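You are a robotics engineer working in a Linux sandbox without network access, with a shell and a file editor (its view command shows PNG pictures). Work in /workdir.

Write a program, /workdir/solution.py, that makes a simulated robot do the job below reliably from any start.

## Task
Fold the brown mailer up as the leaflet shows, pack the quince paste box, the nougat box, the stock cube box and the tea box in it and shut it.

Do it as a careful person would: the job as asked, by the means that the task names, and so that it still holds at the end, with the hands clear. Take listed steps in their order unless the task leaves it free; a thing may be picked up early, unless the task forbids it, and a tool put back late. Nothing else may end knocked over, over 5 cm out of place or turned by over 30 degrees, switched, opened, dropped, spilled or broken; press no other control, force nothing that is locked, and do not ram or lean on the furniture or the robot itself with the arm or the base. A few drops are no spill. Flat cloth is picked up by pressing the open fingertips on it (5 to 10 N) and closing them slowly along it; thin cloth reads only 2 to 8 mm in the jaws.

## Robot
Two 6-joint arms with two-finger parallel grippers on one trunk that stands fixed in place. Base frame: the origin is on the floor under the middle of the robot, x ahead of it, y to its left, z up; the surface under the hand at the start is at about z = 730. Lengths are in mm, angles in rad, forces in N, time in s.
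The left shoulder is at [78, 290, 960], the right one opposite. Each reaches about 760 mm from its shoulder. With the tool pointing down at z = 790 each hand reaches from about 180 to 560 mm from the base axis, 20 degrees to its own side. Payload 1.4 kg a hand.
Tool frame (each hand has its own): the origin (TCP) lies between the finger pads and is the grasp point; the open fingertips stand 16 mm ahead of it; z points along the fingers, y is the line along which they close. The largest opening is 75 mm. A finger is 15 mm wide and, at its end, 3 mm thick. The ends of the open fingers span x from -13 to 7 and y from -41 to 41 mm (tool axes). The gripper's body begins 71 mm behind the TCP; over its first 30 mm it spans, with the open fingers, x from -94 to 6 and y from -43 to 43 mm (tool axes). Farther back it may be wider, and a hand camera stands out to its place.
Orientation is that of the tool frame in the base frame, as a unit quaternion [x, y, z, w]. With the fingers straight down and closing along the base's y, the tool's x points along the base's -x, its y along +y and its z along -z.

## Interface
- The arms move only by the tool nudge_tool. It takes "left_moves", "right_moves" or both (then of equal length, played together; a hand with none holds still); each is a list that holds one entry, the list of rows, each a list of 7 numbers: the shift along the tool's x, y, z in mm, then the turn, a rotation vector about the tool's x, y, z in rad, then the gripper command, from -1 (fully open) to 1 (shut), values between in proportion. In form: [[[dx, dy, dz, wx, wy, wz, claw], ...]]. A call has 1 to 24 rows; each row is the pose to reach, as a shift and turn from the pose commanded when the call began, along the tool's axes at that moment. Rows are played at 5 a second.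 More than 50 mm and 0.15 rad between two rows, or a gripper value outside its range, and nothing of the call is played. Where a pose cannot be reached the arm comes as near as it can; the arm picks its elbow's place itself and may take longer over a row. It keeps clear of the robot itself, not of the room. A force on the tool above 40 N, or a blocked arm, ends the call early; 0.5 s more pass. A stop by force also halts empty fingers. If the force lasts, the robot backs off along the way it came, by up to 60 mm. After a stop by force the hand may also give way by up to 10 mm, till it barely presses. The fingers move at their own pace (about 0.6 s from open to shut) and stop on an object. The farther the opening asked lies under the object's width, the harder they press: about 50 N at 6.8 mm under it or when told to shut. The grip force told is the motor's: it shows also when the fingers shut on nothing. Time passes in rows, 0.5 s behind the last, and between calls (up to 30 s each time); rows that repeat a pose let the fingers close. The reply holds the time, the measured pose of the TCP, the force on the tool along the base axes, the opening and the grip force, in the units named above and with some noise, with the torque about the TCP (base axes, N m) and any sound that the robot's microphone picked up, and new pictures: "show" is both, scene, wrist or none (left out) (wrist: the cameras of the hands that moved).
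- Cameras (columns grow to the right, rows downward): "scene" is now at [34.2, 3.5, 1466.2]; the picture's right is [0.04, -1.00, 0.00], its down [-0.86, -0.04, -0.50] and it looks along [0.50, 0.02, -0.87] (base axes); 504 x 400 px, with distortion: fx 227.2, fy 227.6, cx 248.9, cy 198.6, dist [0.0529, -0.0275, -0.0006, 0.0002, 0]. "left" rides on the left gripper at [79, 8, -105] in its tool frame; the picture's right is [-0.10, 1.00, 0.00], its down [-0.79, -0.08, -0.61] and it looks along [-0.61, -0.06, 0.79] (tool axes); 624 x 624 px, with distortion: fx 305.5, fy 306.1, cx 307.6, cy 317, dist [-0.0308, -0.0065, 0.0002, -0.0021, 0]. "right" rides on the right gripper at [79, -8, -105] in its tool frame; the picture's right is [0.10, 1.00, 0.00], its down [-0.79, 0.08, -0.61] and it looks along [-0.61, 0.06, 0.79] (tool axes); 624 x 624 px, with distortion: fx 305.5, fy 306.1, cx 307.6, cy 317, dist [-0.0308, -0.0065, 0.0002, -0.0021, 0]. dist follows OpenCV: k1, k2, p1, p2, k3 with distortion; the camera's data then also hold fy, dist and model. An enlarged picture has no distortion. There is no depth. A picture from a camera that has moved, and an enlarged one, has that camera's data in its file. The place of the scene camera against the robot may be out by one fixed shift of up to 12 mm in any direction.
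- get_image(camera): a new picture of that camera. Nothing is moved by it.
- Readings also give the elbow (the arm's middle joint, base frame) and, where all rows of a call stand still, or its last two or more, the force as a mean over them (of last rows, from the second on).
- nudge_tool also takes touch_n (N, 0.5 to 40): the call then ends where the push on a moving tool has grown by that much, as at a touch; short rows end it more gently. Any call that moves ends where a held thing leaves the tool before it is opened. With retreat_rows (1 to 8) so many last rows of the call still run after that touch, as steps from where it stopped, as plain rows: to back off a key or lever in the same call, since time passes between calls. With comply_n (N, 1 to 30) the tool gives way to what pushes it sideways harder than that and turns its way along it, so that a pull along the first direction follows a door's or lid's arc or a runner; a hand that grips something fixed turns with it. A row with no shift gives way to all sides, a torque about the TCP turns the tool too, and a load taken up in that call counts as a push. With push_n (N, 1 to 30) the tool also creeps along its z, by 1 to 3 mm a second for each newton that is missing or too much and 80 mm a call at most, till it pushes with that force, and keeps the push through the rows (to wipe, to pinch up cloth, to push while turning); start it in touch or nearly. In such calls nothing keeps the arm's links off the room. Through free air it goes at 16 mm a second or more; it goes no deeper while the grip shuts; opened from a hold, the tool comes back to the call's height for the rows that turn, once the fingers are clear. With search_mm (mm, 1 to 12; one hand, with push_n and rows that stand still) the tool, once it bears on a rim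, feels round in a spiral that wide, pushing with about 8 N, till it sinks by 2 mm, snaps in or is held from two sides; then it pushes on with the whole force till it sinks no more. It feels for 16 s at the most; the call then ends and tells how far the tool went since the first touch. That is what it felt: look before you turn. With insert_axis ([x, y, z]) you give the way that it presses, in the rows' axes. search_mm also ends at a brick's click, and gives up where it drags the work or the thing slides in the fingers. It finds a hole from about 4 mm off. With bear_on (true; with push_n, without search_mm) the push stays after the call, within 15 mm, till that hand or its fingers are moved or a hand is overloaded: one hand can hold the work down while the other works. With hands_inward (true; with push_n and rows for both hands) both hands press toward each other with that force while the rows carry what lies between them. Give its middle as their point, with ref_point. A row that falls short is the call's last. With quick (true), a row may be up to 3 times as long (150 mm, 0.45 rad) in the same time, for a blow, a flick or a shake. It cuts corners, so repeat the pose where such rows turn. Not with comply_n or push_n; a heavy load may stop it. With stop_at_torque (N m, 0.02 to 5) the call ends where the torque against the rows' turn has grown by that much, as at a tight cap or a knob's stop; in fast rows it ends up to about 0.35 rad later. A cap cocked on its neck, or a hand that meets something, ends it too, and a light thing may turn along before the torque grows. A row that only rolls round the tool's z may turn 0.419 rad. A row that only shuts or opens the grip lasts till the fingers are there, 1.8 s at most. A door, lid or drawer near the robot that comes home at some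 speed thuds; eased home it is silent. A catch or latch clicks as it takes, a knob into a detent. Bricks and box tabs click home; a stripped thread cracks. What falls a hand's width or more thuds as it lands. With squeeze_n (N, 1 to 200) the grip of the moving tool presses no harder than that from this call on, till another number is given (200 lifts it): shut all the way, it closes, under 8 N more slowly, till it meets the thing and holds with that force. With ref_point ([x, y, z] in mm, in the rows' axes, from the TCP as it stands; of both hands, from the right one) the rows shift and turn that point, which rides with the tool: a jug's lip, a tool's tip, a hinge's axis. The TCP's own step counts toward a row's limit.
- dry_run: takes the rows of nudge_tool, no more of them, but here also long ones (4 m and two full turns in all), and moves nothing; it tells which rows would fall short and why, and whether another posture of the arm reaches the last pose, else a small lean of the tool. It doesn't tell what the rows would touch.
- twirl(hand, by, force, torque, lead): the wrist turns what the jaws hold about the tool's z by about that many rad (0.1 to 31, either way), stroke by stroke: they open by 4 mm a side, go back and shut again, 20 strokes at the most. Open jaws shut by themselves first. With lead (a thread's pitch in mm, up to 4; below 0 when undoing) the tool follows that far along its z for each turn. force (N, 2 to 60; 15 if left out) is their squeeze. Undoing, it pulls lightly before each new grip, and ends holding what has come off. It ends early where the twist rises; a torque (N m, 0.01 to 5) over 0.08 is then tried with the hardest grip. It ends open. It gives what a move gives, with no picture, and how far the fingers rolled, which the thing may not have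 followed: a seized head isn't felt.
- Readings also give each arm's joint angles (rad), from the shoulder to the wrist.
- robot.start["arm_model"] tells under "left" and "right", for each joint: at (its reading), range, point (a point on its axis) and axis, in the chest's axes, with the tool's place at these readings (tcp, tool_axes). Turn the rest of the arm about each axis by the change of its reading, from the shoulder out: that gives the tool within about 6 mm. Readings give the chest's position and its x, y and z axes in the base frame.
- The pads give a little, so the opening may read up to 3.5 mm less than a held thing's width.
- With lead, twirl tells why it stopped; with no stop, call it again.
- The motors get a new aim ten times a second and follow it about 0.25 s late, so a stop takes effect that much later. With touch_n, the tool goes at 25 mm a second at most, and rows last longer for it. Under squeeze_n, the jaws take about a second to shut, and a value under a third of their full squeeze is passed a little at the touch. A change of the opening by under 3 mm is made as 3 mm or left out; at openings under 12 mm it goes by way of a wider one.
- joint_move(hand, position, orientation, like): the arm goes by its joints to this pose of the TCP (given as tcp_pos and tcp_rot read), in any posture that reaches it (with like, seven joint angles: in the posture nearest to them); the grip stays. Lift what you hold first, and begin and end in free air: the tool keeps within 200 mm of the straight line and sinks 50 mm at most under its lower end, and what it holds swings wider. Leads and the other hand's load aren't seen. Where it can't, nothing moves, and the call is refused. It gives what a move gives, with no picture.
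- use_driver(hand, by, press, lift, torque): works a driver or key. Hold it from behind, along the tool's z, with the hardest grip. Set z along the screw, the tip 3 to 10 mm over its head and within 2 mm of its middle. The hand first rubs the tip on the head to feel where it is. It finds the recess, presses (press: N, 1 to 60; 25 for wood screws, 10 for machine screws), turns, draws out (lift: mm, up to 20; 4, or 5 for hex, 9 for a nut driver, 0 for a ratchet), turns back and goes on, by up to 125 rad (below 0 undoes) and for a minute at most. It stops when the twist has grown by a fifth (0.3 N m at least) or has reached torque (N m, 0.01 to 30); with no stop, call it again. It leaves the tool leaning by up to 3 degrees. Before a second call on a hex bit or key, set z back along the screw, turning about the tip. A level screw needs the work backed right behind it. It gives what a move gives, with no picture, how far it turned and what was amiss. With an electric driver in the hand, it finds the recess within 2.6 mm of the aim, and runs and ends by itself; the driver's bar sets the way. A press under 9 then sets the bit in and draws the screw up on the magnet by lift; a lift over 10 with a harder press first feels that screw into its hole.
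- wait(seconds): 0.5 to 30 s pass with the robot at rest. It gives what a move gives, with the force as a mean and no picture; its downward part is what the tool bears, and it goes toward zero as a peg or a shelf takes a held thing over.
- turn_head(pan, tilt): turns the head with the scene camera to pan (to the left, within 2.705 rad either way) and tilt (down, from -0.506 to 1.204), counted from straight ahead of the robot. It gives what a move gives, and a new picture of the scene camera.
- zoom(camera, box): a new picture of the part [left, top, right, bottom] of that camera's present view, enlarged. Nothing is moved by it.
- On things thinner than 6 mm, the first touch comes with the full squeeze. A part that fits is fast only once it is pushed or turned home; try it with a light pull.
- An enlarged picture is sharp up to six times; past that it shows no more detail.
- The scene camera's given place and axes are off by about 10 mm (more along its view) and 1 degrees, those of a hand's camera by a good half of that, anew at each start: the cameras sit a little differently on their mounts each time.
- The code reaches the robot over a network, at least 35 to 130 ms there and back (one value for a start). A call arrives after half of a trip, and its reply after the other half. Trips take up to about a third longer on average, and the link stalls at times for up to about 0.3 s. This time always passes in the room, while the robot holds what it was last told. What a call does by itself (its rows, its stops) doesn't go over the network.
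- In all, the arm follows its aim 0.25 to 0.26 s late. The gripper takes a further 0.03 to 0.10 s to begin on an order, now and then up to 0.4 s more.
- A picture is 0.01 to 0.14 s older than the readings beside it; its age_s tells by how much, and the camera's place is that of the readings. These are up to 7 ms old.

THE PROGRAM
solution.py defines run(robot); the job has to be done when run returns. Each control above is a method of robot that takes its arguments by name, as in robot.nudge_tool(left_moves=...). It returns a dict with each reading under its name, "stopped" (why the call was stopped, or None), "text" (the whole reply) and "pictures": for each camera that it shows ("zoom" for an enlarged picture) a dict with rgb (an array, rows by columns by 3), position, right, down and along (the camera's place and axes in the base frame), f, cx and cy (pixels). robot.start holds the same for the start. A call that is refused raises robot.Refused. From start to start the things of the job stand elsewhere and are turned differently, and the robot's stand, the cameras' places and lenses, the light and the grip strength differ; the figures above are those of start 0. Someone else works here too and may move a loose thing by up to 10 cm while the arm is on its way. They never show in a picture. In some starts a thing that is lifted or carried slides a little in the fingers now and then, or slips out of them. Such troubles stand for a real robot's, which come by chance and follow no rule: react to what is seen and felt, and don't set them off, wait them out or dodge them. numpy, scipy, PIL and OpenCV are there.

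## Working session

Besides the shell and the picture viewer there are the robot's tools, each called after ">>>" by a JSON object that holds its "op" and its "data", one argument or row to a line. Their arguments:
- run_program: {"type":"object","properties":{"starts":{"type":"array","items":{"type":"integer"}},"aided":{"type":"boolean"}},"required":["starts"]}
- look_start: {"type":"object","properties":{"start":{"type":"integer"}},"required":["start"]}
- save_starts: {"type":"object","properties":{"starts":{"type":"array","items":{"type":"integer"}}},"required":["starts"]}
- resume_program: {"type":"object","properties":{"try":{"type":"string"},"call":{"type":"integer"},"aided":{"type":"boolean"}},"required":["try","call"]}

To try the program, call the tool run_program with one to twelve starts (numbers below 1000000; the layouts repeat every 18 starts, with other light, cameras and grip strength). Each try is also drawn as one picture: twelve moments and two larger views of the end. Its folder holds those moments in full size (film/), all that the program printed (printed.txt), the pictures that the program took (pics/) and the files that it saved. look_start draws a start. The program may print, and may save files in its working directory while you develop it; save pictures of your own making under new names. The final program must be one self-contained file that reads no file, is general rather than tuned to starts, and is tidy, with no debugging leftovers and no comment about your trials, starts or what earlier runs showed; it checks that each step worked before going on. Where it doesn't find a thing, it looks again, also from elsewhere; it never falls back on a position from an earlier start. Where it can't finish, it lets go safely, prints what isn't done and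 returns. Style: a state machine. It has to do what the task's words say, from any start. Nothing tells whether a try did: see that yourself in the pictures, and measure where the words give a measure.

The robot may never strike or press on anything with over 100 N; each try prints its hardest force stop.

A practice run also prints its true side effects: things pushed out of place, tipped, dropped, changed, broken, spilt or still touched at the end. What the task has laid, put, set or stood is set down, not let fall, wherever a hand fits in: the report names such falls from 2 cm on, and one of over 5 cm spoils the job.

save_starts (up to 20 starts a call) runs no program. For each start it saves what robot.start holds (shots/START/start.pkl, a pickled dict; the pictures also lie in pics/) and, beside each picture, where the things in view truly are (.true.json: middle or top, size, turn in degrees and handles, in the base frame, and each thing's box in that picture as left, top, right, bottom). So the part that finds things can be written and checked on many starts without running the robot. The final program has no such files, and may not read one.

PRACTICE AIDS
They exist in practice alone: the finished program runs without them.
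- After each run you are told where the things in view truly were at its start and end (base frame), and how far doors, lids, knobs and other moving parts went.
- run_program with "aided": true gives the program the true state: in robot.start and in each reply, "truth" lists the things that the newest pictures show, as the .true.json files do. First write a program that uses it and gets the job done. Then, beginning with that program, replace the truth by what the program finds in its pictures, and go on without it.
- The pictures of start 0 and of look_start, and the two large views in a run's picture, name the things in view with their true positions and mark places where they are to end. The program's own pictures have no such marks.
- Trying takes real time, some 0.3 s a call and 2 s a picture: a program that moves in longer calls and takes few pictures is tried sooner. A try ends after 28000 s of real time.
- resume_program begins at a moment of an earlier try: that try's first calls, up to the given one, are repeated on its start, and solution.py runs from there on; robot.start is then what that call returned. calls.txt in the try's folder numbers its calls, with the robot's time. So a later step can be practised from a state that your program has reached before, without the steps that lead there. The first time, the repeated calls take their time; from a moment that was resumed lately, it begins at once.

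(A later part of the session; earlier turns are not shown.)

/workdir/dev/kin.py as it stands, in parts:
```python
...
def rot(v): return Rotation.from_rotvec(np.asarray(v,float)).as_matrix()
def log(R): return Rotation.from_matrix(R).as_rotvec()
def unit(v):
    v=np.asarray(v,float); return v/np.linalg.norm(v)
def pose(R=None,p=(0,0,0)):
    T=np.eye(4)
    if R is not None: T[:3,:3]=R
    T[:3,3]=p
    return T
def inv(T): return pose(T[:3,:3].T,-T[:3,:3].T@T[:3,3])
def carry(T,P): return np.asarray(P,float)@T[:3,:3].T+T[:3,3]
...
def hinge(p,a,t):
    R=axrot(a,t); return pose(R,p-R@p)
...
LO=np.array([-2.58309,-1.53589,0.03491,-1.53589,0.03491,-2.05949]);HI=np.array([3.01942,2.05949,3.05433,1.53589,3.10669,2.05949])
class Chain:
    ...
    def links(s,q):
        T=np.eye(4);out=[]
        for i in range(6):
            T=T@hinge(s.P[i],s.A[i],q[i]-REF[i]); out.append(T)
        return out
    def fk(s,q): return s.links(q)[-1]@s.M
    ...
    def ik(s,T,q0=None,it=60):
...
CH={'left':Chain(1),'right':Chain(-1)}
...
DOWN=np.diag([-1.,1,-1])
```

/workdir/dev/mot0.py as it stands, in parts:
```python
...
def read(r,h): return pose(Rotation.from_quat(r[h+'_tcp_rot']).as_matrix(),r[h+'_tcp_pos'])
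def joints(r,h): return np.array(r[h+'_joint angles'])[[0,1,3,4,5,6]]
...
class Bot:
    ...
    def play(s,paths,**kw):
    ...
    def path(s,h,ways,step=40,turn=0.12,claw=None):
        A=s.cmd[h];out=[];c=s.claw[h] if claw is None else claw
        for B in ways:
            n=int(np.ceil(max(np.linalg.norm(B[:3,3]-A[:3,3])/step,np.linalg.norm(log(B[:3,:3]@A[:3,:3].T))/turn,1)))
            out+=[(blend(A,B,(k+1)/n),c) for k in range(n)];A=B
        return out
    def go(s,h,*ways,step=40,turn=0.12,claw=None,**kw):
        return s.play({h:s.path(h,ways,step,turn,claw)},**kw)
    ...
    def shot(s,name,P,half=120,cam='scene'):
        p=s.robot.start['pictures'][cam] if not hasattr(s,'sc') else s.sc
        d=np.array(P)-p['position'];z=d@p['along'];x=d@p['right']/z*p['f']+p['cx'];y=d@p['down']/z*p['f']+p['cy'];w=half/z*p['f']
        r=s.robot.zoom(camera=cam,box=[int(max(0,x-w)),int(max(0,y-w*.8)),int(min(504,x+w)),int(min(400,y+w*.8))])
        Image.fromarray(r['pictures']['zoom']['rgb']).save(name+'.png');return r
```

```bash
cd /workdir/dev; cat > vis0.py <<'E'
import cv2
from scipy.optimize import least_squares
from scipy.ndimage import map_coordinates
CARD=1.4
def mirror(P,su=1,sv=1): return [(u*su,v*sv) for u,v in P]
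EAR=[(95,59.5),(143.5,59.5),(147.2,63.2),(147.2,95.2),(122.3,109.3),(95,110.8)]
WING=[(87.5,116.5),(95.5,117.8),(103.3,121.5),(109.8,126.8),(119.5,137.4),(127.5,149),(135.2,163.6),(135.2,200.5),(87.5,216.8)]
TUCK=[(82.5,223.3),(82.5,253),(81.2,260.5),(75.2,269),(68.4,273),(60,274.6)]
INNER=[(162.2,53.6),(217,50.6),(217,40.3),(219.9,38),(219.9,20.5),(217,18.3)]
FRONT=[(95,-56.5),(95,-112.9),(10.8,-112.9),(8.8,-106.8),(5,-103.1),(0.01,-101.8)]
OUTER=[(98.2,56.5),(104,57.9),(155.4,57.9)]
PANELS={'base':(None,None,None,[(-98.2,-56.5),(98.2,-56.5),(98.2,56.5),(-98.2,56.5)]),
 'front':('base',(0,-56.5),(-1,0),FRONT+mirror(FRONT,-1)[::-1]),
 'back':('base',(0,56.5),(1,0),[(-95,56.5),(95,56.5),(95,113.8),(-95,113.8)]),
 'lid':('back',(0,113.8),(1,0),[(-87.5,113.8),(87.5,113.8),(87.5,223.3),(-87.5,223.3)]),
 'tuck':('lid',(0,223.3),(1,0),TUCK+mirror(TUCK,-1)[::-1])}
for s,n in ((1,'R'),(-1,'L')):
    PANELS['fear'+n]=('front',(95*s,0),(0,-s),mirror(EAR,s,-1))
    PANELS['bear'+n]=('back',(95*s,0),(0,-s),mirror(EAR,s))
    PANELS['wing'+n]=('lid',(87.1*s,0),(0,-s),mirror(WING,s))
    PANELS['outer'+n]=('base',(98.2*s,0),(0,-s),mirror(OUTER,s)+mirror(OUTER,s,-1)[::-1])
    PANELS['top'+n]=('outer'+n,(155.4*s,0),(0,-s),mirror([(155.4,53.6),(162.2,53.6),(162.2,-53.6),(155.4,-53.6)],s))
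    PANELS['inner'+n]=('top'+n,(162.2*s,0),(0,-s),mirror(INNER,s)+mirror(INNER,s,-1)[::-1])
def panel_poses(B,ang):
    T={'base':B}
    for n,(par,p,a,_) in PANELS.items():
        if par: T[n]=T[par]@hinge(np.array([*p,0.]),np.array([*a,0.]),np.radians(ang.get(n,0)))
    return T
def flat_outline(step=4.0):
    S=4;m=np.zeros((440*S,480*S),'u1')
    for _,_,_,P in PANELS.values(): cv2.fillPoly(m,[np.round((np.array(P)+(240,140))*S).astype('i4')],1)
    pts=[];nor=[]
    for _,_,_,P in PANELS.values():
        P=np.array(P,float)
        for a,b in zip(P,np.roll(P,-1,0)):
            L=np.linalg.norm(b-a)
            if L<5: continue
            t=(b-a)/L
            for n in (np.array([t[1],-t[0]]),np.array([-t[1],t[0]])):
                k=max(1,int(L/step))
                for f in (np.arange(k)+.5)/k:
                    p=a+t*(1.5+f*(L-3));at=lambda d:m[int((p[1]+n[1]*d+140)*S),int((p[0]+n[0]*d+240)*S)]
                    if at(-1) and not any(at(d) for d in (1,2,4,6,8)): pts.append([*p,CARD]);nor.append([*n,0])
    return np.array(pts),np.array(nor)
OUT_P,OUT_N=flat_outline()
def cam_pose(p): return pose(np.c_[unit(p['right']),unit(p['down']),unit(p['along'])],p['position'])
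def project(p,C,P):
    X=(np.asarray(P,float)-C[:3,3])@C[:3,:3];z=np.maximum(X[...,2],5);x=X[...,0]/z;y=X[...,1]/z
    if p.get('dist') is not None:
        k1,k2,p1,p2,k3=p['dist'];r=np.minimum(x*x+y*y,2.5);g=1+r*(k1+r*(k2+r*k3))
        x,y=x*g+2*p1*x*y+p2*(r+2*x*x),y*g+p1*(r+2*y*y)+2*p2*x*y
    return np.stack([x*p['f']+p['cx'],y*p.get('fy',p['f'])+p['cy']],-1)
def brown(p):
    if 'brown' not in p:
        im=cv2.GaussianBlur(p['rgb'].astype('f4'),(0,0),0.7);p['brown']=im[...,0]-im[...,2];p['grey']=im.mean(2)
    return p['brown']
def sample(img,xy): return map_coordinates(img,[xy[...,1],xy[...,0]],order=1,mode='nearest')
def find_edges(p,C,P,N,reach):
    a=project(p,C,P);t=project(p,C,P+np.cross(N,[0,0,1.]))-a;n=np.c_[t[:,1],-t[:,0]];n/=np.linalg.norm(n,axis=1)[:,None]+1e-9
    n*=np.sign(((project(p,C,P+N)-a)*n).sum(1))[:,None]
    h,w=p['rgb'].shape[:2];s=np.arange(-reach-3,reach+3.01,.5);xy=a[:,None]+s[None,:,None]*n[:,None]
    b=sample(brown(p),xy);g=b[:,:-4]-b[:,4:];s=s[2:-2]
    k=np.argmax((g*(1-.3*(s/(reach+2))**2))[:,4:-4],1)+4;i=np.arange(len(a))
    W=np.clip(g[i[:,None],k[:,None]+np.arange(-4,5)]-.4*g[i,k][:,None],1e-6,None);d=s[k]+(W*np.arange(-4,5)*.5).sum(1)/W.sum(1)
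    e=a+d[:,None]*n;gi=sample(p['grey'],e-3*n);go=sample(p['grey'],e+3*n)
    ok=(e[:,0]>3)&(e[:,0]<w-4)&(e[:,1]>3)&(e[:,1]<h-4)&(g[i,k]>.10*gi+3)&(go>.55*gi)&(((P-C[:3,3])@C[:3,2])>20)
    return ok,e,n
def delta(x): return pose(rot(x[3:]),x[:3])
def fit_camera(p,C,B,reaches=(40,25,15,8,4,3)):
    P=carry(B,OUT_P);N=OUT_N@B[:3,:3].T;C0=C
    for reach in reaches:
        ok,e,n=find_edges(p,C,P,N,reach)
        if ok.sum()<25: return None,0,9
        def f(x):
            D=C@delta(x);E=inv(C0)@D
            return np.r_[((project(p,D,P[ok])-e[ok])*n[ok]).sum(1),E[:3,3]/20*reach/8,log(E[:3,:3])/.08*reach/8]
        r=least_squares(f,np.zeros(6),loss='cauchy',f_scale=reach/6,x_scale=[1,1,1,.003,.003,.003]);C=C@delta(r.x)
    res=r.fun[:-6];inl=np.abs(res)<1
    return C,inl.sum(),np.sqrt((res[inl]**2).mean())
def draw(p,C,B,ang={},col=(0,255,255),im=None,S=1):
    im=cv2.resize(p['rgb'],None,fx=S,fy=S,interpolation=cv2.INTER_CUBIC) if im is None else im
    for n,T in panel_poses(B,ang).items():
        P=np.array(PANELS[n][3],float);P=np.c_[P,np.full(len(P),CARD)]
        cv2.polylines(im,[np.round(((project(p,C,carry(T,P))+.5)*S-.5)*8).astype('i4')],True,col,1,cv2.LINE_AA,3)
    return im
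def true_state(things):
    th={t['name']:t for t in things};m=th['brown mailer']
    return pose(rot([0,0,np.radians(m['yaw'])]),(*m['centre'][:2],731.4))
FLAT={'back wall':(0,85.2),'front wall':(0,-84.8),'lid':(0,168.7),'tuck flap':(0,248.5),'inside':(0,4)}
for s,n in ((1,'right'),(-1,'left')):
    FLAT.update({n+' back ear':(119.9*s,83.5),n+' front ear':(119.9*s,-83.5),n+' inner wall':(190.3*s,0),n+' lid wing':(108*s,169.5),n+' outer wall':(127*s,0),n+' wall top':(158.9*s,0)})
def true_flat(things):
    A=[(0,0)];Bp=[]
    th={t['name']:t for t in things};Bp=[th['brown mailer']['centre'][:2]]
    for n,t in th.items():
        if n[13:] in FLAT: A.append(FLAT[n[13:]]);Bp.append(t.get('centre',t.get('top'))[:2])
    A=np.array(A)@[1,1j];Bp=np.array(Bp)@[1,1j];a=np.angle(((Bp-Bp.mean())*np.conj(A-A.mean())).sum());c=Bp.mean()-np.exp(1j*a)*A.mean()
    return pose(rot([0,0,a]),(c.real,c.imag,731.4))
E
cat > /tmp/t1.py <<'E'
for f in ['kin','mot0','vis0']: exec(open(f'/workdir/dev/{f}.py').read())
import json
ims=[]
for s in range(18):
    d=pickle.load(open(f'/workdir/shots/{s}/start.pkl','rb'))
    B=true_flat(sum([json.load(open(f'/workdir/shots/{s}/pics/000_{c}.true.json'))['things'] for c in ['scene','left','right']],[]))
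    for c in ['left','right','scene']:
        p=d['pictures'][c];C0=cam_pose(p);C,n,e=fit_camera(p,C0,B,(40,25,15,8,4,3) if c!='scene' else (10,6,4,3))
        if C is None or n<80: continue
        if c!='scene':
            T=read(d,c);Tt=C@inv(C0)@T
            print(s,c,n,round(e,2),'tcp err',Tt[:3,3]-T[:3,3],'rot',np.degrees(log(Tt[:3,:3]@T[:3,:3].T)))
            if len(ims)<6: ims.append(draw(p,C,B,im=draw(p,C0,B,col=(255,0,0))))
        else: print(s,c,n,round(e,2),C[:3,3]-C0[:3,3],np.degrees(log(C[:3,:3]@C0[:3,:3].T)))
cv2.imwrite('/tmp/a.png',np.vstack([np.hstack(ims[:3]),np.hstack(ims[3:6])])[...,::-1])
E
python3 /tmp/t1.py
```

```text
0 left 306 0.29 tcp err [-8.37  9.75  6.19] rot [-0.32  3.49  2.87]
0 right 307 0.22 tcp err [ 8.41 -2.55 -7.11] rot [-2.03  0.51 -1.24]
0 scene 241 0.25 [ -8.46   0.24 -10.12] [ 0.58 -0.35  0.04]
1 left 300 0.19 tcp err [ 6.05 -3.36 -7.13] rot [-0.21 -2.13  3.42]
1 right 327 0.25 tcp err [ 7.09 -8.65 -9.11] rot [-2.53  1.02 -1.13]
1 scene 277 0.26 [-2.23  7.25 -4.31] [-1.17  0.15 -0.11]
2 left 324 0.25 tcp err [-4.05  4.11  5.15] rot [ 1.49 -0.9  -1.67]
2 right 319 0.27 tcp err [3.42 0.33 1.24] rot [1.13 1.94 1.29]
2 scene 295 0.22 [  3.31   0.07 -16.74] [-0.43  1.1   0.92]
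3 left 287 0.25 tcp err [ -2.18  10.03 -10.99] rot [ 1.12  2.18 -2.2 ]
3 right 119 0.17 tcp err [-1.96 -3.97  9.16] rot [-0.4  -1.51 -0.67]
3 scene 305 0.19 [-2.86  5.95 -3.69] [-0.95  0.31 -0.31]
4 left 191 0.26 tcp err [ 9.56 -5.22 -6.36] rot [-0.05 -4.77 -4.9 ]
4 right 335 0.35 tcp err [ 4.12 -7.39  0.97] rot [-3.09  2.59  3.16]
4 scene 329 0.25 [ 16.31   4.04 -10.78] [-0.62 -0.63 -0.26]
5 left 284 0.26 tcp err [ 4.71 -1.8   4.16] rot [ 0.3   1.77 -1.85]
5 right 314 0.24 tcp err [ 7.95 -8.26 -7.6 ] rot [-2.61  0.34  1.61]
5 scene 239 0.25 [-0.98 -0.15  2.83] [-0.33  0.18 -0.54]
6 left 264 0.26 tcp err [-0.8   3.    1.86] rot [ 3.31 -1.89  1.21]
6 right 277 0.27 tcp err [ 9.28  4.25 -2.81] rot [ 0.83 -0.45  1.12]
6 scene 328 0.21 [-9.25  4.17 -3.57] [0.93 0.42 0.18]
7 left 181 0.2 tcp err [-7.89  0.11  6.71] rot [ 0.87  3.01 -1.31]
7 right 242 0.25 tcp err [-13.82  -4.62  10.01] rot [-1.82  1.16 -0.77]
7 scene 330 0.22 [  4.71  -6.57 -22.98] [ 0.29  0.48 -0.74]
8 left 207 0.21 tcp err [ 6.87  3.21 -6.62] rot [ 0.94 -0.66  1.94]
8 right 191 0.25 tcp err [-3.1   7.2   3.94] rot [-0.69  1.7  -2.53]
8 scene 250 0.24 [-7.59 -3.43  7.73] [-1.66  0.14 -1.64]
9 left 203 0.22 tcp err [ 0.48 -2.1  -6.63] rot [-0.07  0.41 -1.85]
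9 right 193 0.29 tcp err [ 7.73 13.2   7.55] rot [4.53 2.84 0.83]
9 scene 315 0.22 [-1.29 -3.19 -4.46] [ 0.24  1.29 -0.3 ]
10 left 293 0.29 tcp err [  8.16   2.26 -11.48] rot [ 0.27  0.84 -2.66]
10 right 307 0.24 tcp err [ 9.47 -5.6  -9.68] rot [-1.05  3.2   0.59]
10 scene 277 0.22 [ 6.17 -1.08 -6.88] [-0.08  0.27 -0.94]
11 left 298 0.26 tcp err [0.1  8.28 5.97] rot [0.11 1.32 0.27]
11 right 297 0.24 tcp err [ 9.34 -8.03 -5.93] rot [0.43 0.48 2.47]
11 scene 269 0.21 [  3.42   0.21 -16.43] [-1.09  0.21  0.41]
12 left 150 0.23 tcp err [ 4.04 -1.96 -2.91] rot [-0.48 -1.59 -3.77]
12 right 134 0.18 tcp err [-6.47  3.65 13.31] rot [-0.94  2.35  1.66]
12 scene 364 0.21 [2.76 1.98 0.2 ] [-0.08  0.39 -0.88]
13 left 293 0.25 tcp err [ 3.78 -8.54 -7.74] rot [ 0.4  -1.08 -4.33]
13 right 149 0.2 tcp err [10.86 16.34 -4.36] rot [3.17 2.9  1.12]
13 scene 282 0.19 [ 1.24 -2.05 13.44] [-0.54  0.32 -1.01]
14 left 305 0.25 tcp err [-0.78 10.11  4.89] rot [3.44 5.87 0.18]
14 right 318 0.25 tcp err [-2.06 -2.7   7.33] rot [ 0.17 -0.03 -4.01]
14 scene 309 0.24 [-1.29  2.58  6.26] [-0.46  0.4   0.03]
15 left 114 0.29 tcp err [ 1.63  6.04 -1.39] rot [ 0.08  1.79 -0.83]
15 right 80 0.17 tcp err [ 5.22 -4.3  -4.37] rot [-1.84 -0.84 -0.92]
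15 scene 368 0.21 [-4.04  0.96 17.45] [0.02 0.56 0.59]
16 left 319 0.29 tcp err [ 3.82 -8.64  0.3 ] rot [-0.21 -1.65  0.1 ]
16 right 319 0.23 tcp err [ 2.66  5.76 -3.86] rot [-0.89 -0.19 -2.84]
16 scene 256 0.21 [-12.76  -3.87   4.33] [ 0.2  -0.59 -0.22]
17 left 334 0.23 tcp err [-6.59 -8.34  6.08] rot [-2.3  -1.78 -4.21]
17 scene 339 0.24 [-0.74  3.6  -3.09] [ 0.44 -1.22 -0.88]
```

View /tmp/a.png

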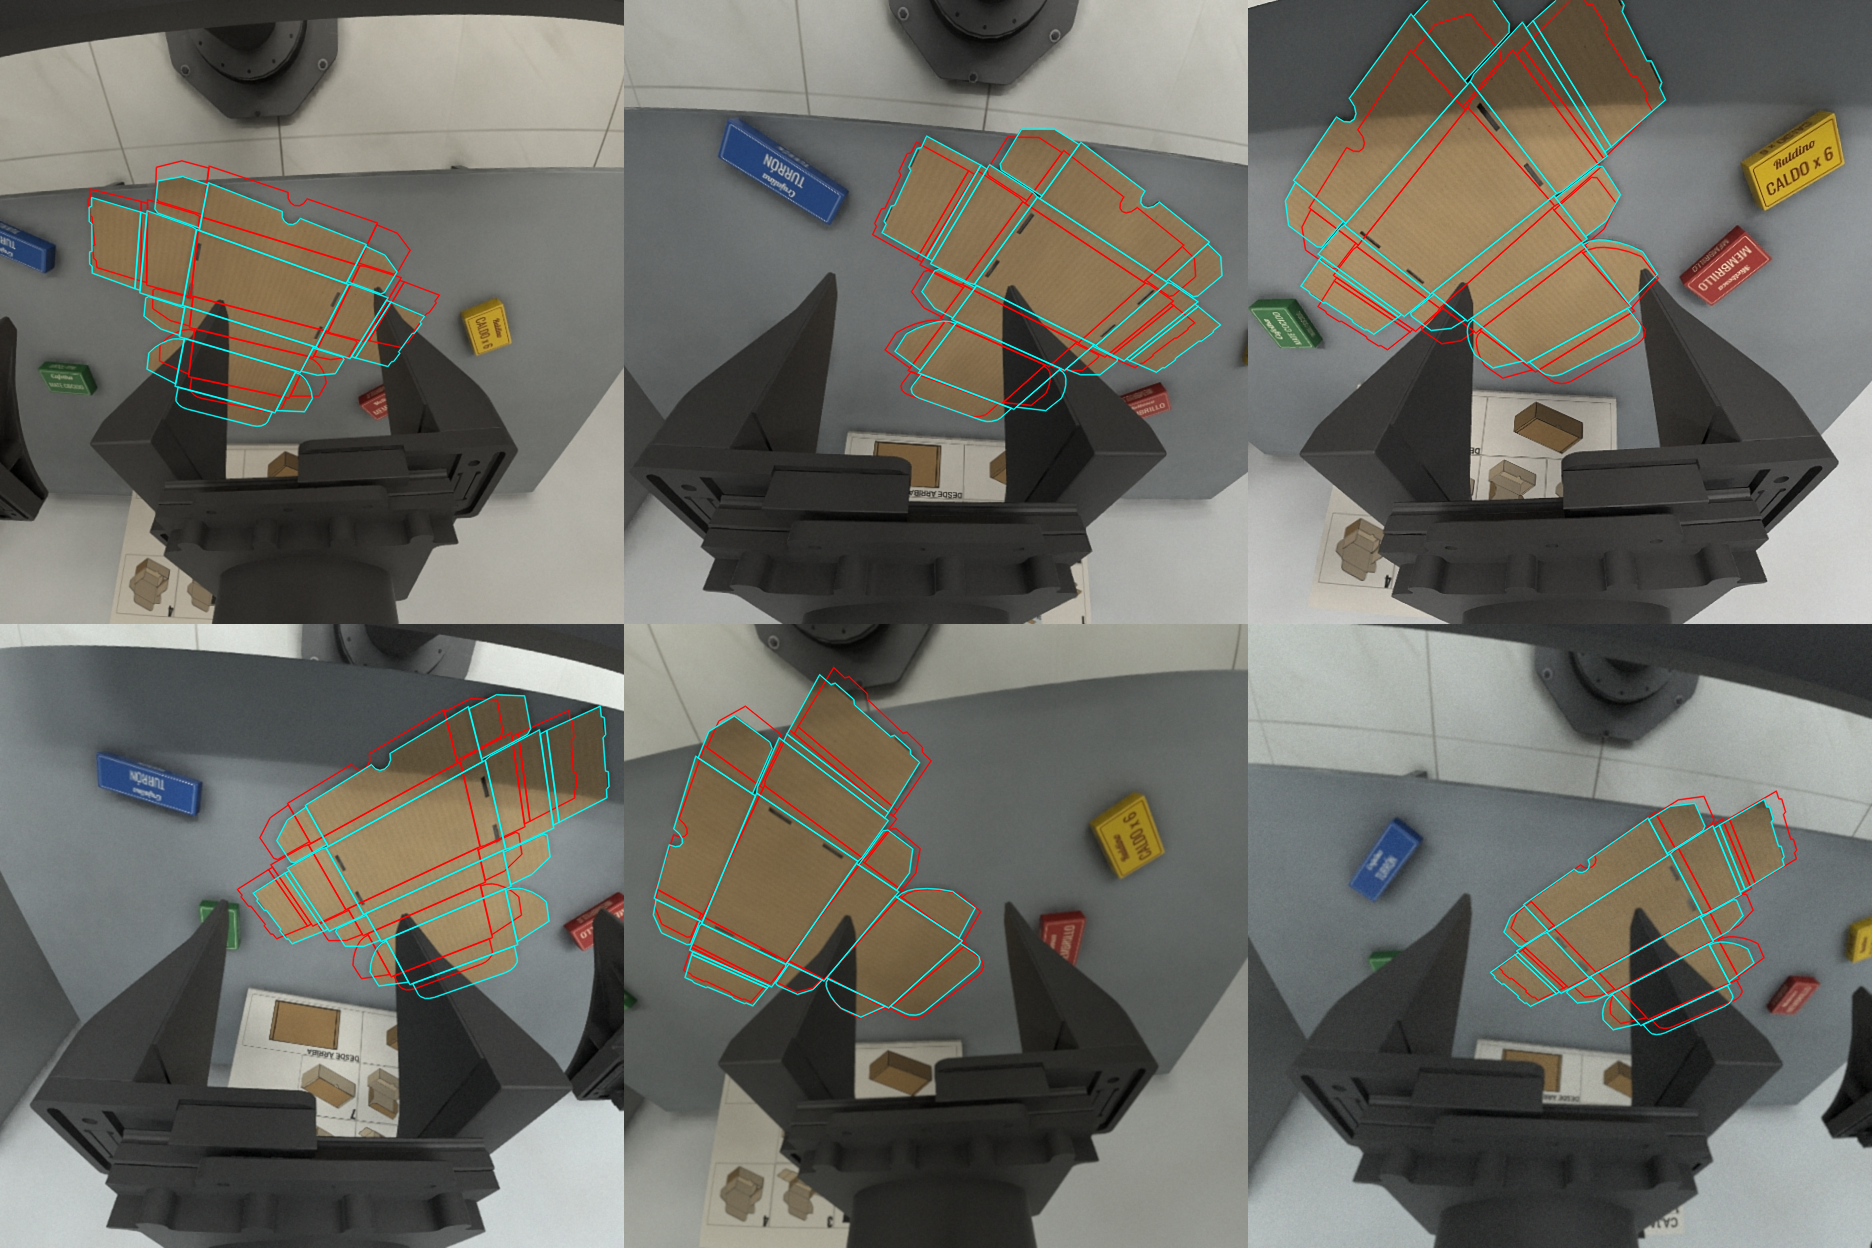

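```bash
cd /workdir/dev; cat > e2.py <<'E'
def jpath(b,h,q0,q1,claw,rate=.11):
    ch=CH[h];n=2
    while True:
        Ts=[ch.fk(q0+(q1-q0)*k/n) for k in range(n+1)]
        if all(np.linalg.norm(A[:3,3]-B[:3,3])<42 and np.linalg.norm(log(A[:3,:3].T@B[:3,:3]))<.13 for A,B in zip(Ts,Ts[1:])): return [(T,claw) for T in Ts[1:]]
        n+=1
def low(h,q):
    T=CH[h].fk(q);P=carry(T,[(0,40,16),(0,-40,16),(100,0,-105),(-94,70,-55),(-94,-70,-55),(7,70,-55),(7,-70,-55)])
    return P[:,2].min()>770 and P[:,0].max()<600 and P[:,0].min()>140
def run(robot):
    b=Bot(robot);out=[];rng=np.random.default_rng(1);B=true_flat(robot.start['truth'])
    b.play({h:b.path(h,[pose(DOWN,(300,s*480,960))]) for h,s in (('left',1),('right',-1))})
    r=robot.get_image(camera='scene');out.append(('scene',r,b.shot('sc',carry(B,(0,60,0)),280)))
    for h,s in (('left',1),('right',-1)):
        q0,_=CH[h].ik(b.cmd[h],joints(b.r,h));home=q0;k=0
        while k<22:
            R=rot(np.r_[rng.normal(0,.45,2),0])@rot([0,0,rng.uniform(-2.2,2.2)])@DOWN
            T=pose(R,(rng.uniform(250,500),rng.uniform(-100,250)*s,rng.uniform(785,930)))
            q,e=CH[h].ik(T)
            if e>.1 or (q<LO+.1).any() or (q>HI-.1).any() or q[2]<.5: continue
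            if not all(low(h,q0+(q-q0)*t) for t in np.linspace(0,1,15)): continue
            p=robot.start['pictures'][h];C=T@inv(read(robot.start,h))@cam_pose(p);xy=project(p,C,carry(B,OUT_P))
            if ((xy>0)&(xy<[624,420])).all(1).mean()<.55: continue
            pa=jpath(b,h,q0,q,-1 if k%2 else 1);r=b.play({h:pa+[pa[-1]]*2},show='wrist');q0=q;k+=1
            out.append((h,r,b.shot('t',T[:3,3],70) if k%3==0 else None,q,b.cmd[h]))
            if r['stopped']: pickle.dump((B,out),open('out.pkl','wb'));return
        b.go(h,pose(b.cmd[h][:3,:3],b.cmd[h][:3,3]+[0,0,60]));q0,_=CH[h].ik(b.cmd[h],q0)
        b.play({h:jpath(b,h,q0,home,-1)})
    pickle.dump((B,out),open('out.pkl','wb'))
E
cat kin.py mot0.py vis0.py e2.py > ../solution.py
```

```text
(no output)
```

>>> {"op": "run_program", "data": {
  "starts": [11,14,10],
  "aided": true
}}

```text
start 11: the program ran to its end; ended at 163 s after 67 calls; force stops 0; side effects: none; picture: runs/005_start11/film.png
truly, at the start (base frame, mm): brown mailer middle [392.0, 9.0, 731.0], turned -80.0 degrees; quince paste box middle [584.0, 423.0, 739.0], turned 153.0 degrees; brown mailer inside top [396.0, 10.0, 733.0], turned -80.0 degrees; nougat box middle [426.0, -305.0, 739.0], turned -129.0 degrees; stock cube box middle [591.0, 259.0, 739.0], turned -99.0 degrees; tea box middle [580.0, -180.0, 739.0], turned -139.0 degrees; brown mailer left inner wall middle [360.0, 197.0, 731.0], turned to 0.0 degrees (shut 90.0, open 0.0); brown mailer left wall top middle [365.0, 166.0, 731.0], turned to 0.0 degrees (shut 90.0, open 0.0); brown mailer left outer wall middle [370.0, 135.0, 731.0], turned to -0.0 degrees (shut 90.0, open 0.0); brown mailer left front ear middle [289.0, 113.0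, 731.0], turned to -0.0 degrees (shut 90.0, open 0.0); brown mailer left back ear middle [454.0, 142.0, 731.0], turned to 0.0 degrees (shut 90.0, open 0.0); brown mailer right front ear middle [330.0, -123.0, 731.0], turned to -0.0 degrees (shut 90.0, open 0.0); brown mailer front wall middle [309.0, -5.0, 731.0], turned to 0.0 degrees (shut 90.0, open 0.0); brown mailer right outer wall middle [414.0, -116.0, 731.0], turned to -0.0 degrees (shut 90.0, open 0.0); brown mailer left lid wing middle [541.0, 145.0, 731.0], turned to 0.0 degrees (shut 90.0, open 0.0); brown mailer right wall top middle [419.0, -147.0, 731.0], turned to 0.0 degrees (shut 90.0, open 0.0)
truly, at the end (base frame, mm): brown mailer middle [392.0, 9.0, 731.0], turned -80.0 degrees; quince paste box middle [584.0, 423.0, 739.0], turned 153.0 degrees; brown mailer inside top [396.0, 10.0, 733.0], turned -80.0 degrees; nougat box middle [426.0, -305.0, 739.0], turned -129.0 degrees; stock cube box middle [591.0, 259.0, 739.0], turned -99.0 degrees; tea box middle [580.0, -180.0, 739.0], turned -139.0 degrees; brown mailer left inner wall middle [360.0, 197.0, 731.0], turned to 0.0 degrees (shut 90.0, open 0.0); brown mailer left wall top middle [365.0, 166.0, 731.0], turned to 0.0 degrees (shut 90.0, open 0.0); brown mailer right inner wall middle [425.0, -178.0, 731.0], turned to 0.0 degrees (shut 90.0, open 0.0); brown mailer left outer wall middle [370.0, 135.0, 731.0], turned to -0.0 degrees (shut 90.0, open 0.0); brown mailer right wall top middle [419.0, -147.0, 731.0], turned to 0.0 degrees (shut 90.0, open 0.0); brown mailer right front ear middle [330.0, -123.0, 731.0], turned to -0.0 degrees (shut 90.0, open 0.0); brown mailer left front ear middle [289.0, 113.0, 731.0], turned to -0.0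 degrees (shut 90.0, open 0.0); brown mailer left back ear middle [454.0, 142.0, 731.0], turned to 0.0 degrees (shut 90.0, open 0.0); brown mailer right outer wall middle [414.0, -116.0, 731.0], turned to -0.0 degrees (shut 90.0, open 0.0)
truly, parts that move: brown mailer left inner wall turns from 90 (shut) to 0 (open) degrees: 0 at the start, 0 to 0 on the way, 0 at the end; brown mailer left wall top turns from 90 (shut) to 0 (open) degrees: 0 at the start, 0 to 0 on the way, 0 at the end; brown mailer left outer wall turns from 90 (shut) to 0 (open) degrees: -0 at the start, -0 to -0 on the way, -0 at the end; brown mailer left front ear turns from 90 (shut) to 0 (open) degrees: -0 at the start, -0 to -0 on the way, -0 at the end; brown mailer left back ear turns from 90 (shut) to 0 (open) degrees: 0 at the start, 0 to 0 on the way, 0 at the end; brown mailer right front ear turns from 90 (shut) to 0 (open) degrees: -0 at the start, -0 to -0 on the way, -0 at the end; brown mailer front wall turns from 90 (shut) to 0 (open) degrees: 0 at the start, 0 to 0 on the way, 0 at the end; brown mailer right outer wall turns from 90 (shut) to 0 (open) degrees: -0 at the start, -0 to -0 on the way, -0 at the end

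start 14: the program ran to its end; ended at 164 s after 65 calls; force stops 0; side effects: none; picture: runs/005_start14/film.png
truly, at the start (base frame, mm): brown mailer middle [448.0, 68.0, 731.0], turned -90.0 degrees; quince paste box middle [609.0, 252.0, 739.0], turned -175.0 degrees; brown mailer inside top [452.0, 68.0, 733.0], turned -90.0 degrees; nougat box middle [464.0, -359.0, 739.0], turned -113.0 degrees; stock cube box middle [495.0, 337.0, 739.0], turned 114.0 degrees; tea box middle [554.0, -218.0, 739.0], turned 103.0 degrees; brown mailer left front ear middle [365.0, 188.0, 731.0], turned to -0.0 degrees (shut 90.0, open 0.0); brown mailer left outer wall middle [448.0, 195.0, 731.0], turned to -0.0 degrees (shut 90.0, open 0.0); brown mailer front wall middle [363.0, 68.0, 731.0], turned to 0.0 degrees (shut 90.0, open 0.0); brown mailer left wall top middle [448.0, 227.0, 731.0], turned to 0.0 degrees (shut 90.0, open 0.0); brown mailer left inner wall middle [449.0, 258.0, 731.0], turned to 0.0 degrees (shut 90.0, open 0.0); brown mailer right front ear middle [364.0, -52.0, 731.0], turned to -0.0 degrees (shut 90.0, open 0.0); brown mailer left back ear middle [532.0, 187.0, 731.0], turned to 0.0 degrees (shut 90.0, open 0.0); brown mailer right inner wall middle [448.0, -122.0, 731.0], turned to 0.0 degrees (shut 90.0, open 0.0); brown mailer right wall top middle [448.0, -91.0, 731.0], turned to 0.0 degrees (shut 90.0, open 0.0); brown mailer right outer wall middle [448.0, -59.0, 731.0], turned to -0.0 degrees (shut 90.0, open 0.0)
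truly, at the end (base frame, mm): brown mailer middle [448.0, 68.0, 731.0], turned -90.0 degrees; quince paste box middle [609.0, 252.0, 739.0], turned -175.0 degrees; brown mailer inside top [452.0, 68.0, 733.0], turned -90.0 degrees; nougat box middle [464.0, -359.0, 739.0], turned -113.0 degrees; stock cube box middle [495.0, 337.0, 739.0], turned 114.0 degrees; tea box middle [554.0, -218.0, 739.0], turned 103.0 degrees; brown mailer left inner wall middle [449.0, 258.0, 731.0], turned to 0.0 degrees (shut 90.0, open 0.0); brown mailer left wall top middle [448.0, 227.0, 731.0], turned to 0.0 degrees (shut 90.0, open 0.0); brown mailer left front ear middle [365.0, 188.0, 731.0], turned to -0.0 degrees (shut 90.0, open 0.0); brown mailer left outer wall middle [448.0, 195.0, 731.0], turned to -0.0 degrees (shut 90.0, open 0.0); brown mailer left back ear middle [532.0, 187.0, 731.0], turned to 0.0 degrees (shut 90.0, open 0.0); brown mailer right inner wall middle [448.0, -122.0, 731.0], turned to 0.0 degrees (shut 90.0, open 0.0)
truly, parts that move: brown mailer left front ear turns from 90 (shut) to 0 (open) degrees: -0 at the start, -0 to -0 on the way, -0 at the end; brown mailer left outer wall turns from 90 (shut) to 0 (open) degrees: -0 at the start, -0 to -0 on the way, -0 at the end; brown mailer front wall turns from 90 (shut) to 0 (open) degrees: 0 at the start, 0 to 0 on the way, 0 at the end; brown mailer left wall top turns from 90 (shut) to 0 (open) degrees: 0 at the start, 0 to 0 on the way, 0 at the end; brown mailer left inner wall turns from 90 (shut) to 0 (open) degrees: 0 at the start, 0 to 0 on the way, 0 at the end; brown mailer right front ear turns from 90 (shut) to 0 (open) degrees: -0 at the start, -0 to -0 on the way, -0 at the end;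 brown mailer left back ear turns from 90 (shut) to 0 (open) degrees: 0 at the start, 0 to 0 on the way, 0 at the end; brown mailer right inner wall turns from 90 (shut) to 0 (open) degrees: 0 at the start, 0 to 0 on the way, 0 at the end

start 10: the program ran to its end; ended at 153 s after 67 calls; force stops 0; side effects: none; picture: runs/005_start10/film.png
truly, at the start (base frame, mm): brown mailer middle [442.0, 18.0, 731.0], turned -98.0 degrees; quince paste box middle [586.0, 232.0, 739.0], turned -3.0 degrees; brown mailer inside top [446.0, 17.0, 733.0], turned -98.0 degrees; nougat box middle [577.0, -325.0, 739.0], turned -43.0 degrees; stock cube box middle [462.0, 293.0, 739.0], turned 23.0 degrees; tea box middle [411.0, -419.0, 739.0], turned 159.0 degrees; brown mailer left front ear middle [374.0, 147.0, 731.0], turned to -0.0 degrees (shut 90.0, open 0.0); brown mailer front wall middle [358.0, 29.0, 731.0], turned to 0.0 degrees (shut 90.0, open 0.0); brown mailer left outer wall middle [458.0, 143.0, 731.0], turned to -0.0 degrees (shut 90.0, open 0.0); brown mailer left wall top middle [463.0, 175.0, 731.0], turned to 0.0 degrees (shut 90.0, open 0.0); brown mailer left inner wall middle [467.0, 206.0, 731.0], turned to 0.0 degrees (shut 90.0, open 0.0); brown mailer right front ear middle [343.0, -90.0, 731.0], turned to -0.0 degrees (shut 90.0, open 0.0); brown mailer right inner wall middle [417.0, -171.0, 731.0], turned to 0.0 degrees (shut 90.0, open 0.0); brown mailer right wall top middle [421.0, -140.0, 731.0], turned to 0.0 degrees (shut 90.0, open 0.0); brown mailer left back ear middle [540.0, 125.0, 731.0], turned to 0.0 degrees (shut 90.0, open 0.0); brown mailer right outer wall middle [425.0, -108.0, 731.0], turned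 to -0.0 degrees (shut 90.0, open 0.0)
truly, at the end (base frame, mm): brown mailer middle [442.0, 18.0, 731.0], turned -98.0 degrees; quince paste box middle [586.0, 232.0, 739.0], turned -3.0 degrees; brown mailer inside top [446.0, 17.0, 733.0], turned -98.0 degrees; nougat box middle [577.0, -325.0, 739.0], turned -43.0 degrees; stock cube box middle [462.0, 293.0, 739.0], turned 23.0 degrees; tea box middle [411.0, -419.0, 739.0], turned 159.0 degrees; brown mailer left inner wall middle [467.0, 206.0, 731.0], turned to 0.0 degrees (shut 90.0, open 0.0); brown mailer left front ear middle [374.0, 147.0, 731.0], turned to -0.0 degrees (shut 90.0, open 0.0); brown mailer left wall top middle [463.0, 175.0, 731.0], turned to 0.0 degrees (shut 90.0, open 0.0); brown mailer left outer wall middle [458.0, 143.0, 731.0], turned to -0.0 degrees (shut 90.0, open 0.0)
truly, parts that move: brown mailer left front ear turns from 90 (shut) to 0 (open) degrees: -0 at the start, -0 to -0 on the way, -0 at the end; brown mailer front wall turns from 90 (shut) to 0 (open) degrees: 0 at the start, 0 to 0 on the way, 0 at the end; brown mailer left outer wall turns from 90 (shut) to 0 (open) degrees: -0 at the start, -0 to -0 on the way, -0 at the end; brown mailer left wall top turns from 90 (shut) to 0 (open) degrees: 0 at the start, 0 to 0 on the way, 0 at the end; brown mailer left inner wall turns from 90 (shut) to 0 (open) degrees: 0 at the start, 0 to 0 on the way, 0 at the end; brown mailer right front ear turns from 90 (shut) to 0 (open) degrees: -0 at the start, -0 to -0 on the way, -0 at the end; brown mailer right inner wall turns from 90 (shut) to 0 (open) degrees: 0 at the start, 0 to 0 on the way, 0 at the end; brown mailer right wall top turns from 90 (shut) to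 0 (open) degrees: 0 at the start, 0 to 0 on the way, 0 at the end
```

```bash
ls /workdir/runs
```

```text
002_start1
003_start15
004_start15
005_start10
005_start11
005_start14
```

```bash
cd /workdir/dev; cat > /tmp/t2.py <<'E'
for f in ['kin','mot0','vis0']: exec(open(f'/workdir/dev/{f}.py').read())
D={}
for s in (11,14,10):
    B,out=pickle.load(open(f'/workdir/runs/005_start{s}/out.pkl','rb'))
    for h in CH:
        L=[]
        for o in out:
            if o[0]!=h: continue
            r=o[1];p=r['pictures'][h];C0=cam_pose(p);C,n,e=fit_camera(p,C0,B,(50,40,25,15,8,4,3))
            if C is None or n<120: print('fail',s,h,n);continue
            ok,ee,nn=find_edges(p,C,carry(B,OUT_P),OUT_N@B[:3,:3].T,3)
            ok&=np.abs(((project(p,C,carry(B,OUT_P))-ee)*nn).sum(1))<1
            L.append(dict(q=joints(r,h),qc=o[3],T=read(r,h),C0=C0,C=C,p={k:v for k,v in p.items() if k in('f','fy','cx','cy','dist')},P=carry(B,OUT_P)[ok],e=ee[ok],n=nn[ok],F=r[h+'_contact_force'],M=r[h+'_moment']))
        D[s,h]=L
pickle.dump(D,open('/tmp/cal.pkl','wb'))
L=D[11,'left']
for d in L[:8]: print(np.round((inv(d['T'])@d['C0'])[:3,3],2),(CH['left'].fk(d['q'])-d['T'])[:3,3],np.degrees(d['q']-d['qc']))
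E
python3 /tmp/t2.py
cat > /tmp/t3.py <<'E'
for f in ['kin','mot0','vis0']: exec(open(f'/workdir/dev/{f}.py').read())
D=pickle.load(open('/tmp/cal.pkl','rb'))
def grav(h,q):
    ch=CH[h];L=ch.links(q);y=300*ch.side
    com=[(70,y,940),(80,y,1092),(210,y,1278),(385,y,1330),(410,y,1284),(490,y,1280)];m=[.15,1.47,.98,.46,.35,.75]
    t=np.zeros(6)
    for i in range(6):
        a=L[i][:3,:3]@ch.A[i];p=carry(L[i],ch.P[i])
        for j in range(i,6): t[i]+=a@np.cross(carry(L[j],com[j])-p,[0,0,-9.81*m[j]])/1000
    return t
for key,L in D.items():
    h=key[1];K=inv(L[0]['T'])@L[0]['C0'];G=[grav(h,d['q']) for d in L]
    for mode in range(5):
        def cams(x):
            o=[]
            for d,g in zip(L,G):
                q=d['q']+x[:6]
                if mode>=1: q=q+np.r_[0,x[12:17]]*g
                if mode>=2: q=q+x[17:23]*np.tanh(g/.05)*[0,0,0,1,1,1]
                if mode>=3: q=q+x[23:29]*np.clip((d['q']-d['qc'])/.005,-1,1)
                T=CH[h].fk(q)
                if mode>=4: T=delta(x[29:35]*[1000,1000,1000,1,1,1])@T
                o.append(T@K@delta(x[6:12]*[1000,1000,1000,1,1,1]))
            return o
        def f(x): return np.concatenate([np.r_[(inv(d['C'])@C)[:3,3],log((inv(d['C'])@C)[:3,:3])*300] for d,C in zip(L,cams(x))]+[x*10])
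        r=least_squares(f,np.zeros(35));e=r.fun[:-35].reshape(-1,6)
        print(key,mode,len(L),'rms mm',np.sqrt((e[:,:3]**2).mean()).round(2),'deg',np.degrees(np.sqrt((e[:,3:]**2).mean())/300).round(2),end=' ')
        if mode in(3,):print('\n   off',np.degrees(r.x[:6]),'cam',r.x[6:9]*1000,np.degrees(r.x[9:12]),'\n   flex',np.degrees(r.x[12:17]),'lash',np.degrees(r.x[20:23]),'dir',np.degrees(r.x[23:29]))
        else: print()
E
python3 /tmp/t3.py
```

```text
fail 11 right 117
fail 14 left 78
fail 14 right 103
fail 10 right 34
fail 10 right 73
fail 10 right 17
fail 10 right 119
fail 10 right 0
[  79.12    8.87 -105.43] [ 0.06  0.   -0.39] [-0.42  0.46  0.41 -0.35  0.47 -0.51]
[  80.29    8.34 -105.03] [-0.19 -0.24  0.04] [-0.29 -0.41  0.3  -0.36 -0.7   0.21]
[  78.52    9.04 -105.12] [-0.16  0.18  0.13] [ 0.16 -0.6   0.33 -0.39  0.43 -0.18]
[  79.86    8.75 -105.27] [-0.06  0.09  0.09] [ 0.   -0.25 -0.83  0.77  0.71  0.01]
[  80.36    7.22 -105.63] [ 0.4   0.08 -0.07] [-0.15 -0.63  0.72 -0.78  0.63  0.37]
[  79.89    7.53 -105.69] [-0.33 -0.2  -0.19] [-0.22  0.02 -0.09  0.75 -0.7  -0.25]
[  79.87    7.14 -105.57] [-0.29 -0.66  0.15] [ 0.25 -0.33 -0.46  0.49  0.38  0.13]
[  79.9     8.27 -105.37] [0.12 0.19 0.25] [-0.28  0.97 -0.65  0.35 -0.34 -0.37]
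(11, 'left') 0 22 rms mm 1.59 deg 0.22 
(11, 'left') 1 22 rms mm 1.42 deg 0.19 
(11, 'left') 2 22 rms mm 1.41 deg 0.19 
(11, 'left') 3 22 rms mm 1.3 deg 0.17 
   off [-0.67  0.5  -1.82  1.96 -0.2  -0.21] cam [ 6.37  0.25 -2.04] [-0.04 -0.03  0.19] 
   flex [ 0.02  0.09  0.55 -0.58 -0.1 ] lash [ 0.04 -0.1  -0.2 ] dir [ 0.19 -0.01 -0.02  0.01  0.24  0.13]
(11, 'left') 4 22 rms mm 0.81 deg 0.11 
(11, 'right') 0 21 rms mm 1.55 deg 0.22 
(11, 'right') 1 21 rms mm 1.47 deg 0.2 
(11, 'right') 2 21 rms mm 1.46 deg 0.2 
(11, 'right') 3 21 rms mm 1.47 deg 0.19 
   off [-0.54  0.36 -0.94  1.25 -0.93 -1.67] cam [-9.06  0.6  12.01] [-0.72  1.38 -0.96] 
   flex [ 0.    0.04  0.31  0.02 -0.2 ] lash [ 0.12  0.11 -0.14] dir [ 0.1  -0.02 -0.    0.04 -0.05  0.02]
(11, 'right') 4 21 rms mm 0.83 deg 0.14 
(14, 'left') 0 21 rms mm 4.54 deg 0.41 
(14, 'left') 1 21 rms mm 4.16 deg 0.45 
(14, 'left') 2 21 rms mm 4.1 deg 0.46 
(14, 'left') 3 21 rms mm 3.78 deg 0.44 
   off [-1.34  4.65 -7.49  7.77  1.24 -0.57] cam [-0.19 -1.56  1.18] [ 1.1  -0.43  0.39] 
   flex [-0.11  0.34  0.02 -0.   -0.41] lash [ 0.24 -0.38 -1.87] dir [ 0.52  0.08 -0.3  -0.41  0.3   0.05]
(14, 'left') 4 21 rms mm 0.79 deg 0.12 
(14, 'right') 0 21 rms mm 1.51 deg 0.24 
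(14, 'right') 1 21 rms mm 1.4 deg 0.23 
(14, 'right') 2 21 rms mm 1.41 deg 0.22 
(14, 'right') 3 21 rms mm 1.37 deg 0.21 
   off [-0.63 -0.54 -0.36 -0.89 -0.22  1.59] cam [ 1.06  4.23 -7.57] [-0.01 -1.03  1.2 ] 
   flex [ 0.03  0.25 -0.09 -1.22 -0.14] lash [ 0.27  0.3  -0.2 ] dir [ 0.18  0.09  0.04  0.03 -0.   -0.01]
(14, 'right') 4 21 rms mm 0.7 deg 0.1 
(10, 'left') 0 22 rms mm 1.73 deg 0.26 
(10, 'left') 1 22 rms mm 1.52 deg 0.23 
(10, 'left') 2 22 rms mm 1.5 deg 0.22 
(10, 'left') 3 22 rms mm 1.27 deg 0.2 
   off [-0.6  -0.12 -0.97  0.82 -0.11 -1.72] cam [ 3.73 -2.96 13.75] [ 0.3  -1.2   1.22] 
   flex [ 0.07  0.07  0.1  -1.32  0.01] lash [ 0.27 -0.01 -0.25] dir [ 0.36  0.02 -0.06  0.04  0.19  0.09]
(10, 'left') 4 22 rms mm 0.65 deg 0.09 
(10, 'right') 0 17 rms mm 3.29 deg 0.35 
(10, 'right') 1 17 rms mm 3.23 deg 0.35 
(10, 'right') 2 17 rms mm 3.23 deg 0.34 
(10, 'right') 3 17 rms mm 3.12 deg 0.35 
   off [-1.28  0.73 -1.73  1.77 -0.7  -1.03] cam [-2.56 -4.36 19.32] [-0.01  0.49 -0.91] 
   flex [ 0.02 -0.08  0.8  -0.67  0.92] lash [ 2.25  0.22 -0.2 ] dir [ 0.01 -0.1  -0.17 -0.3   0.08  0.05]
(10, 'right') 4 17 rms mm 1.25 deg 0.14 
```

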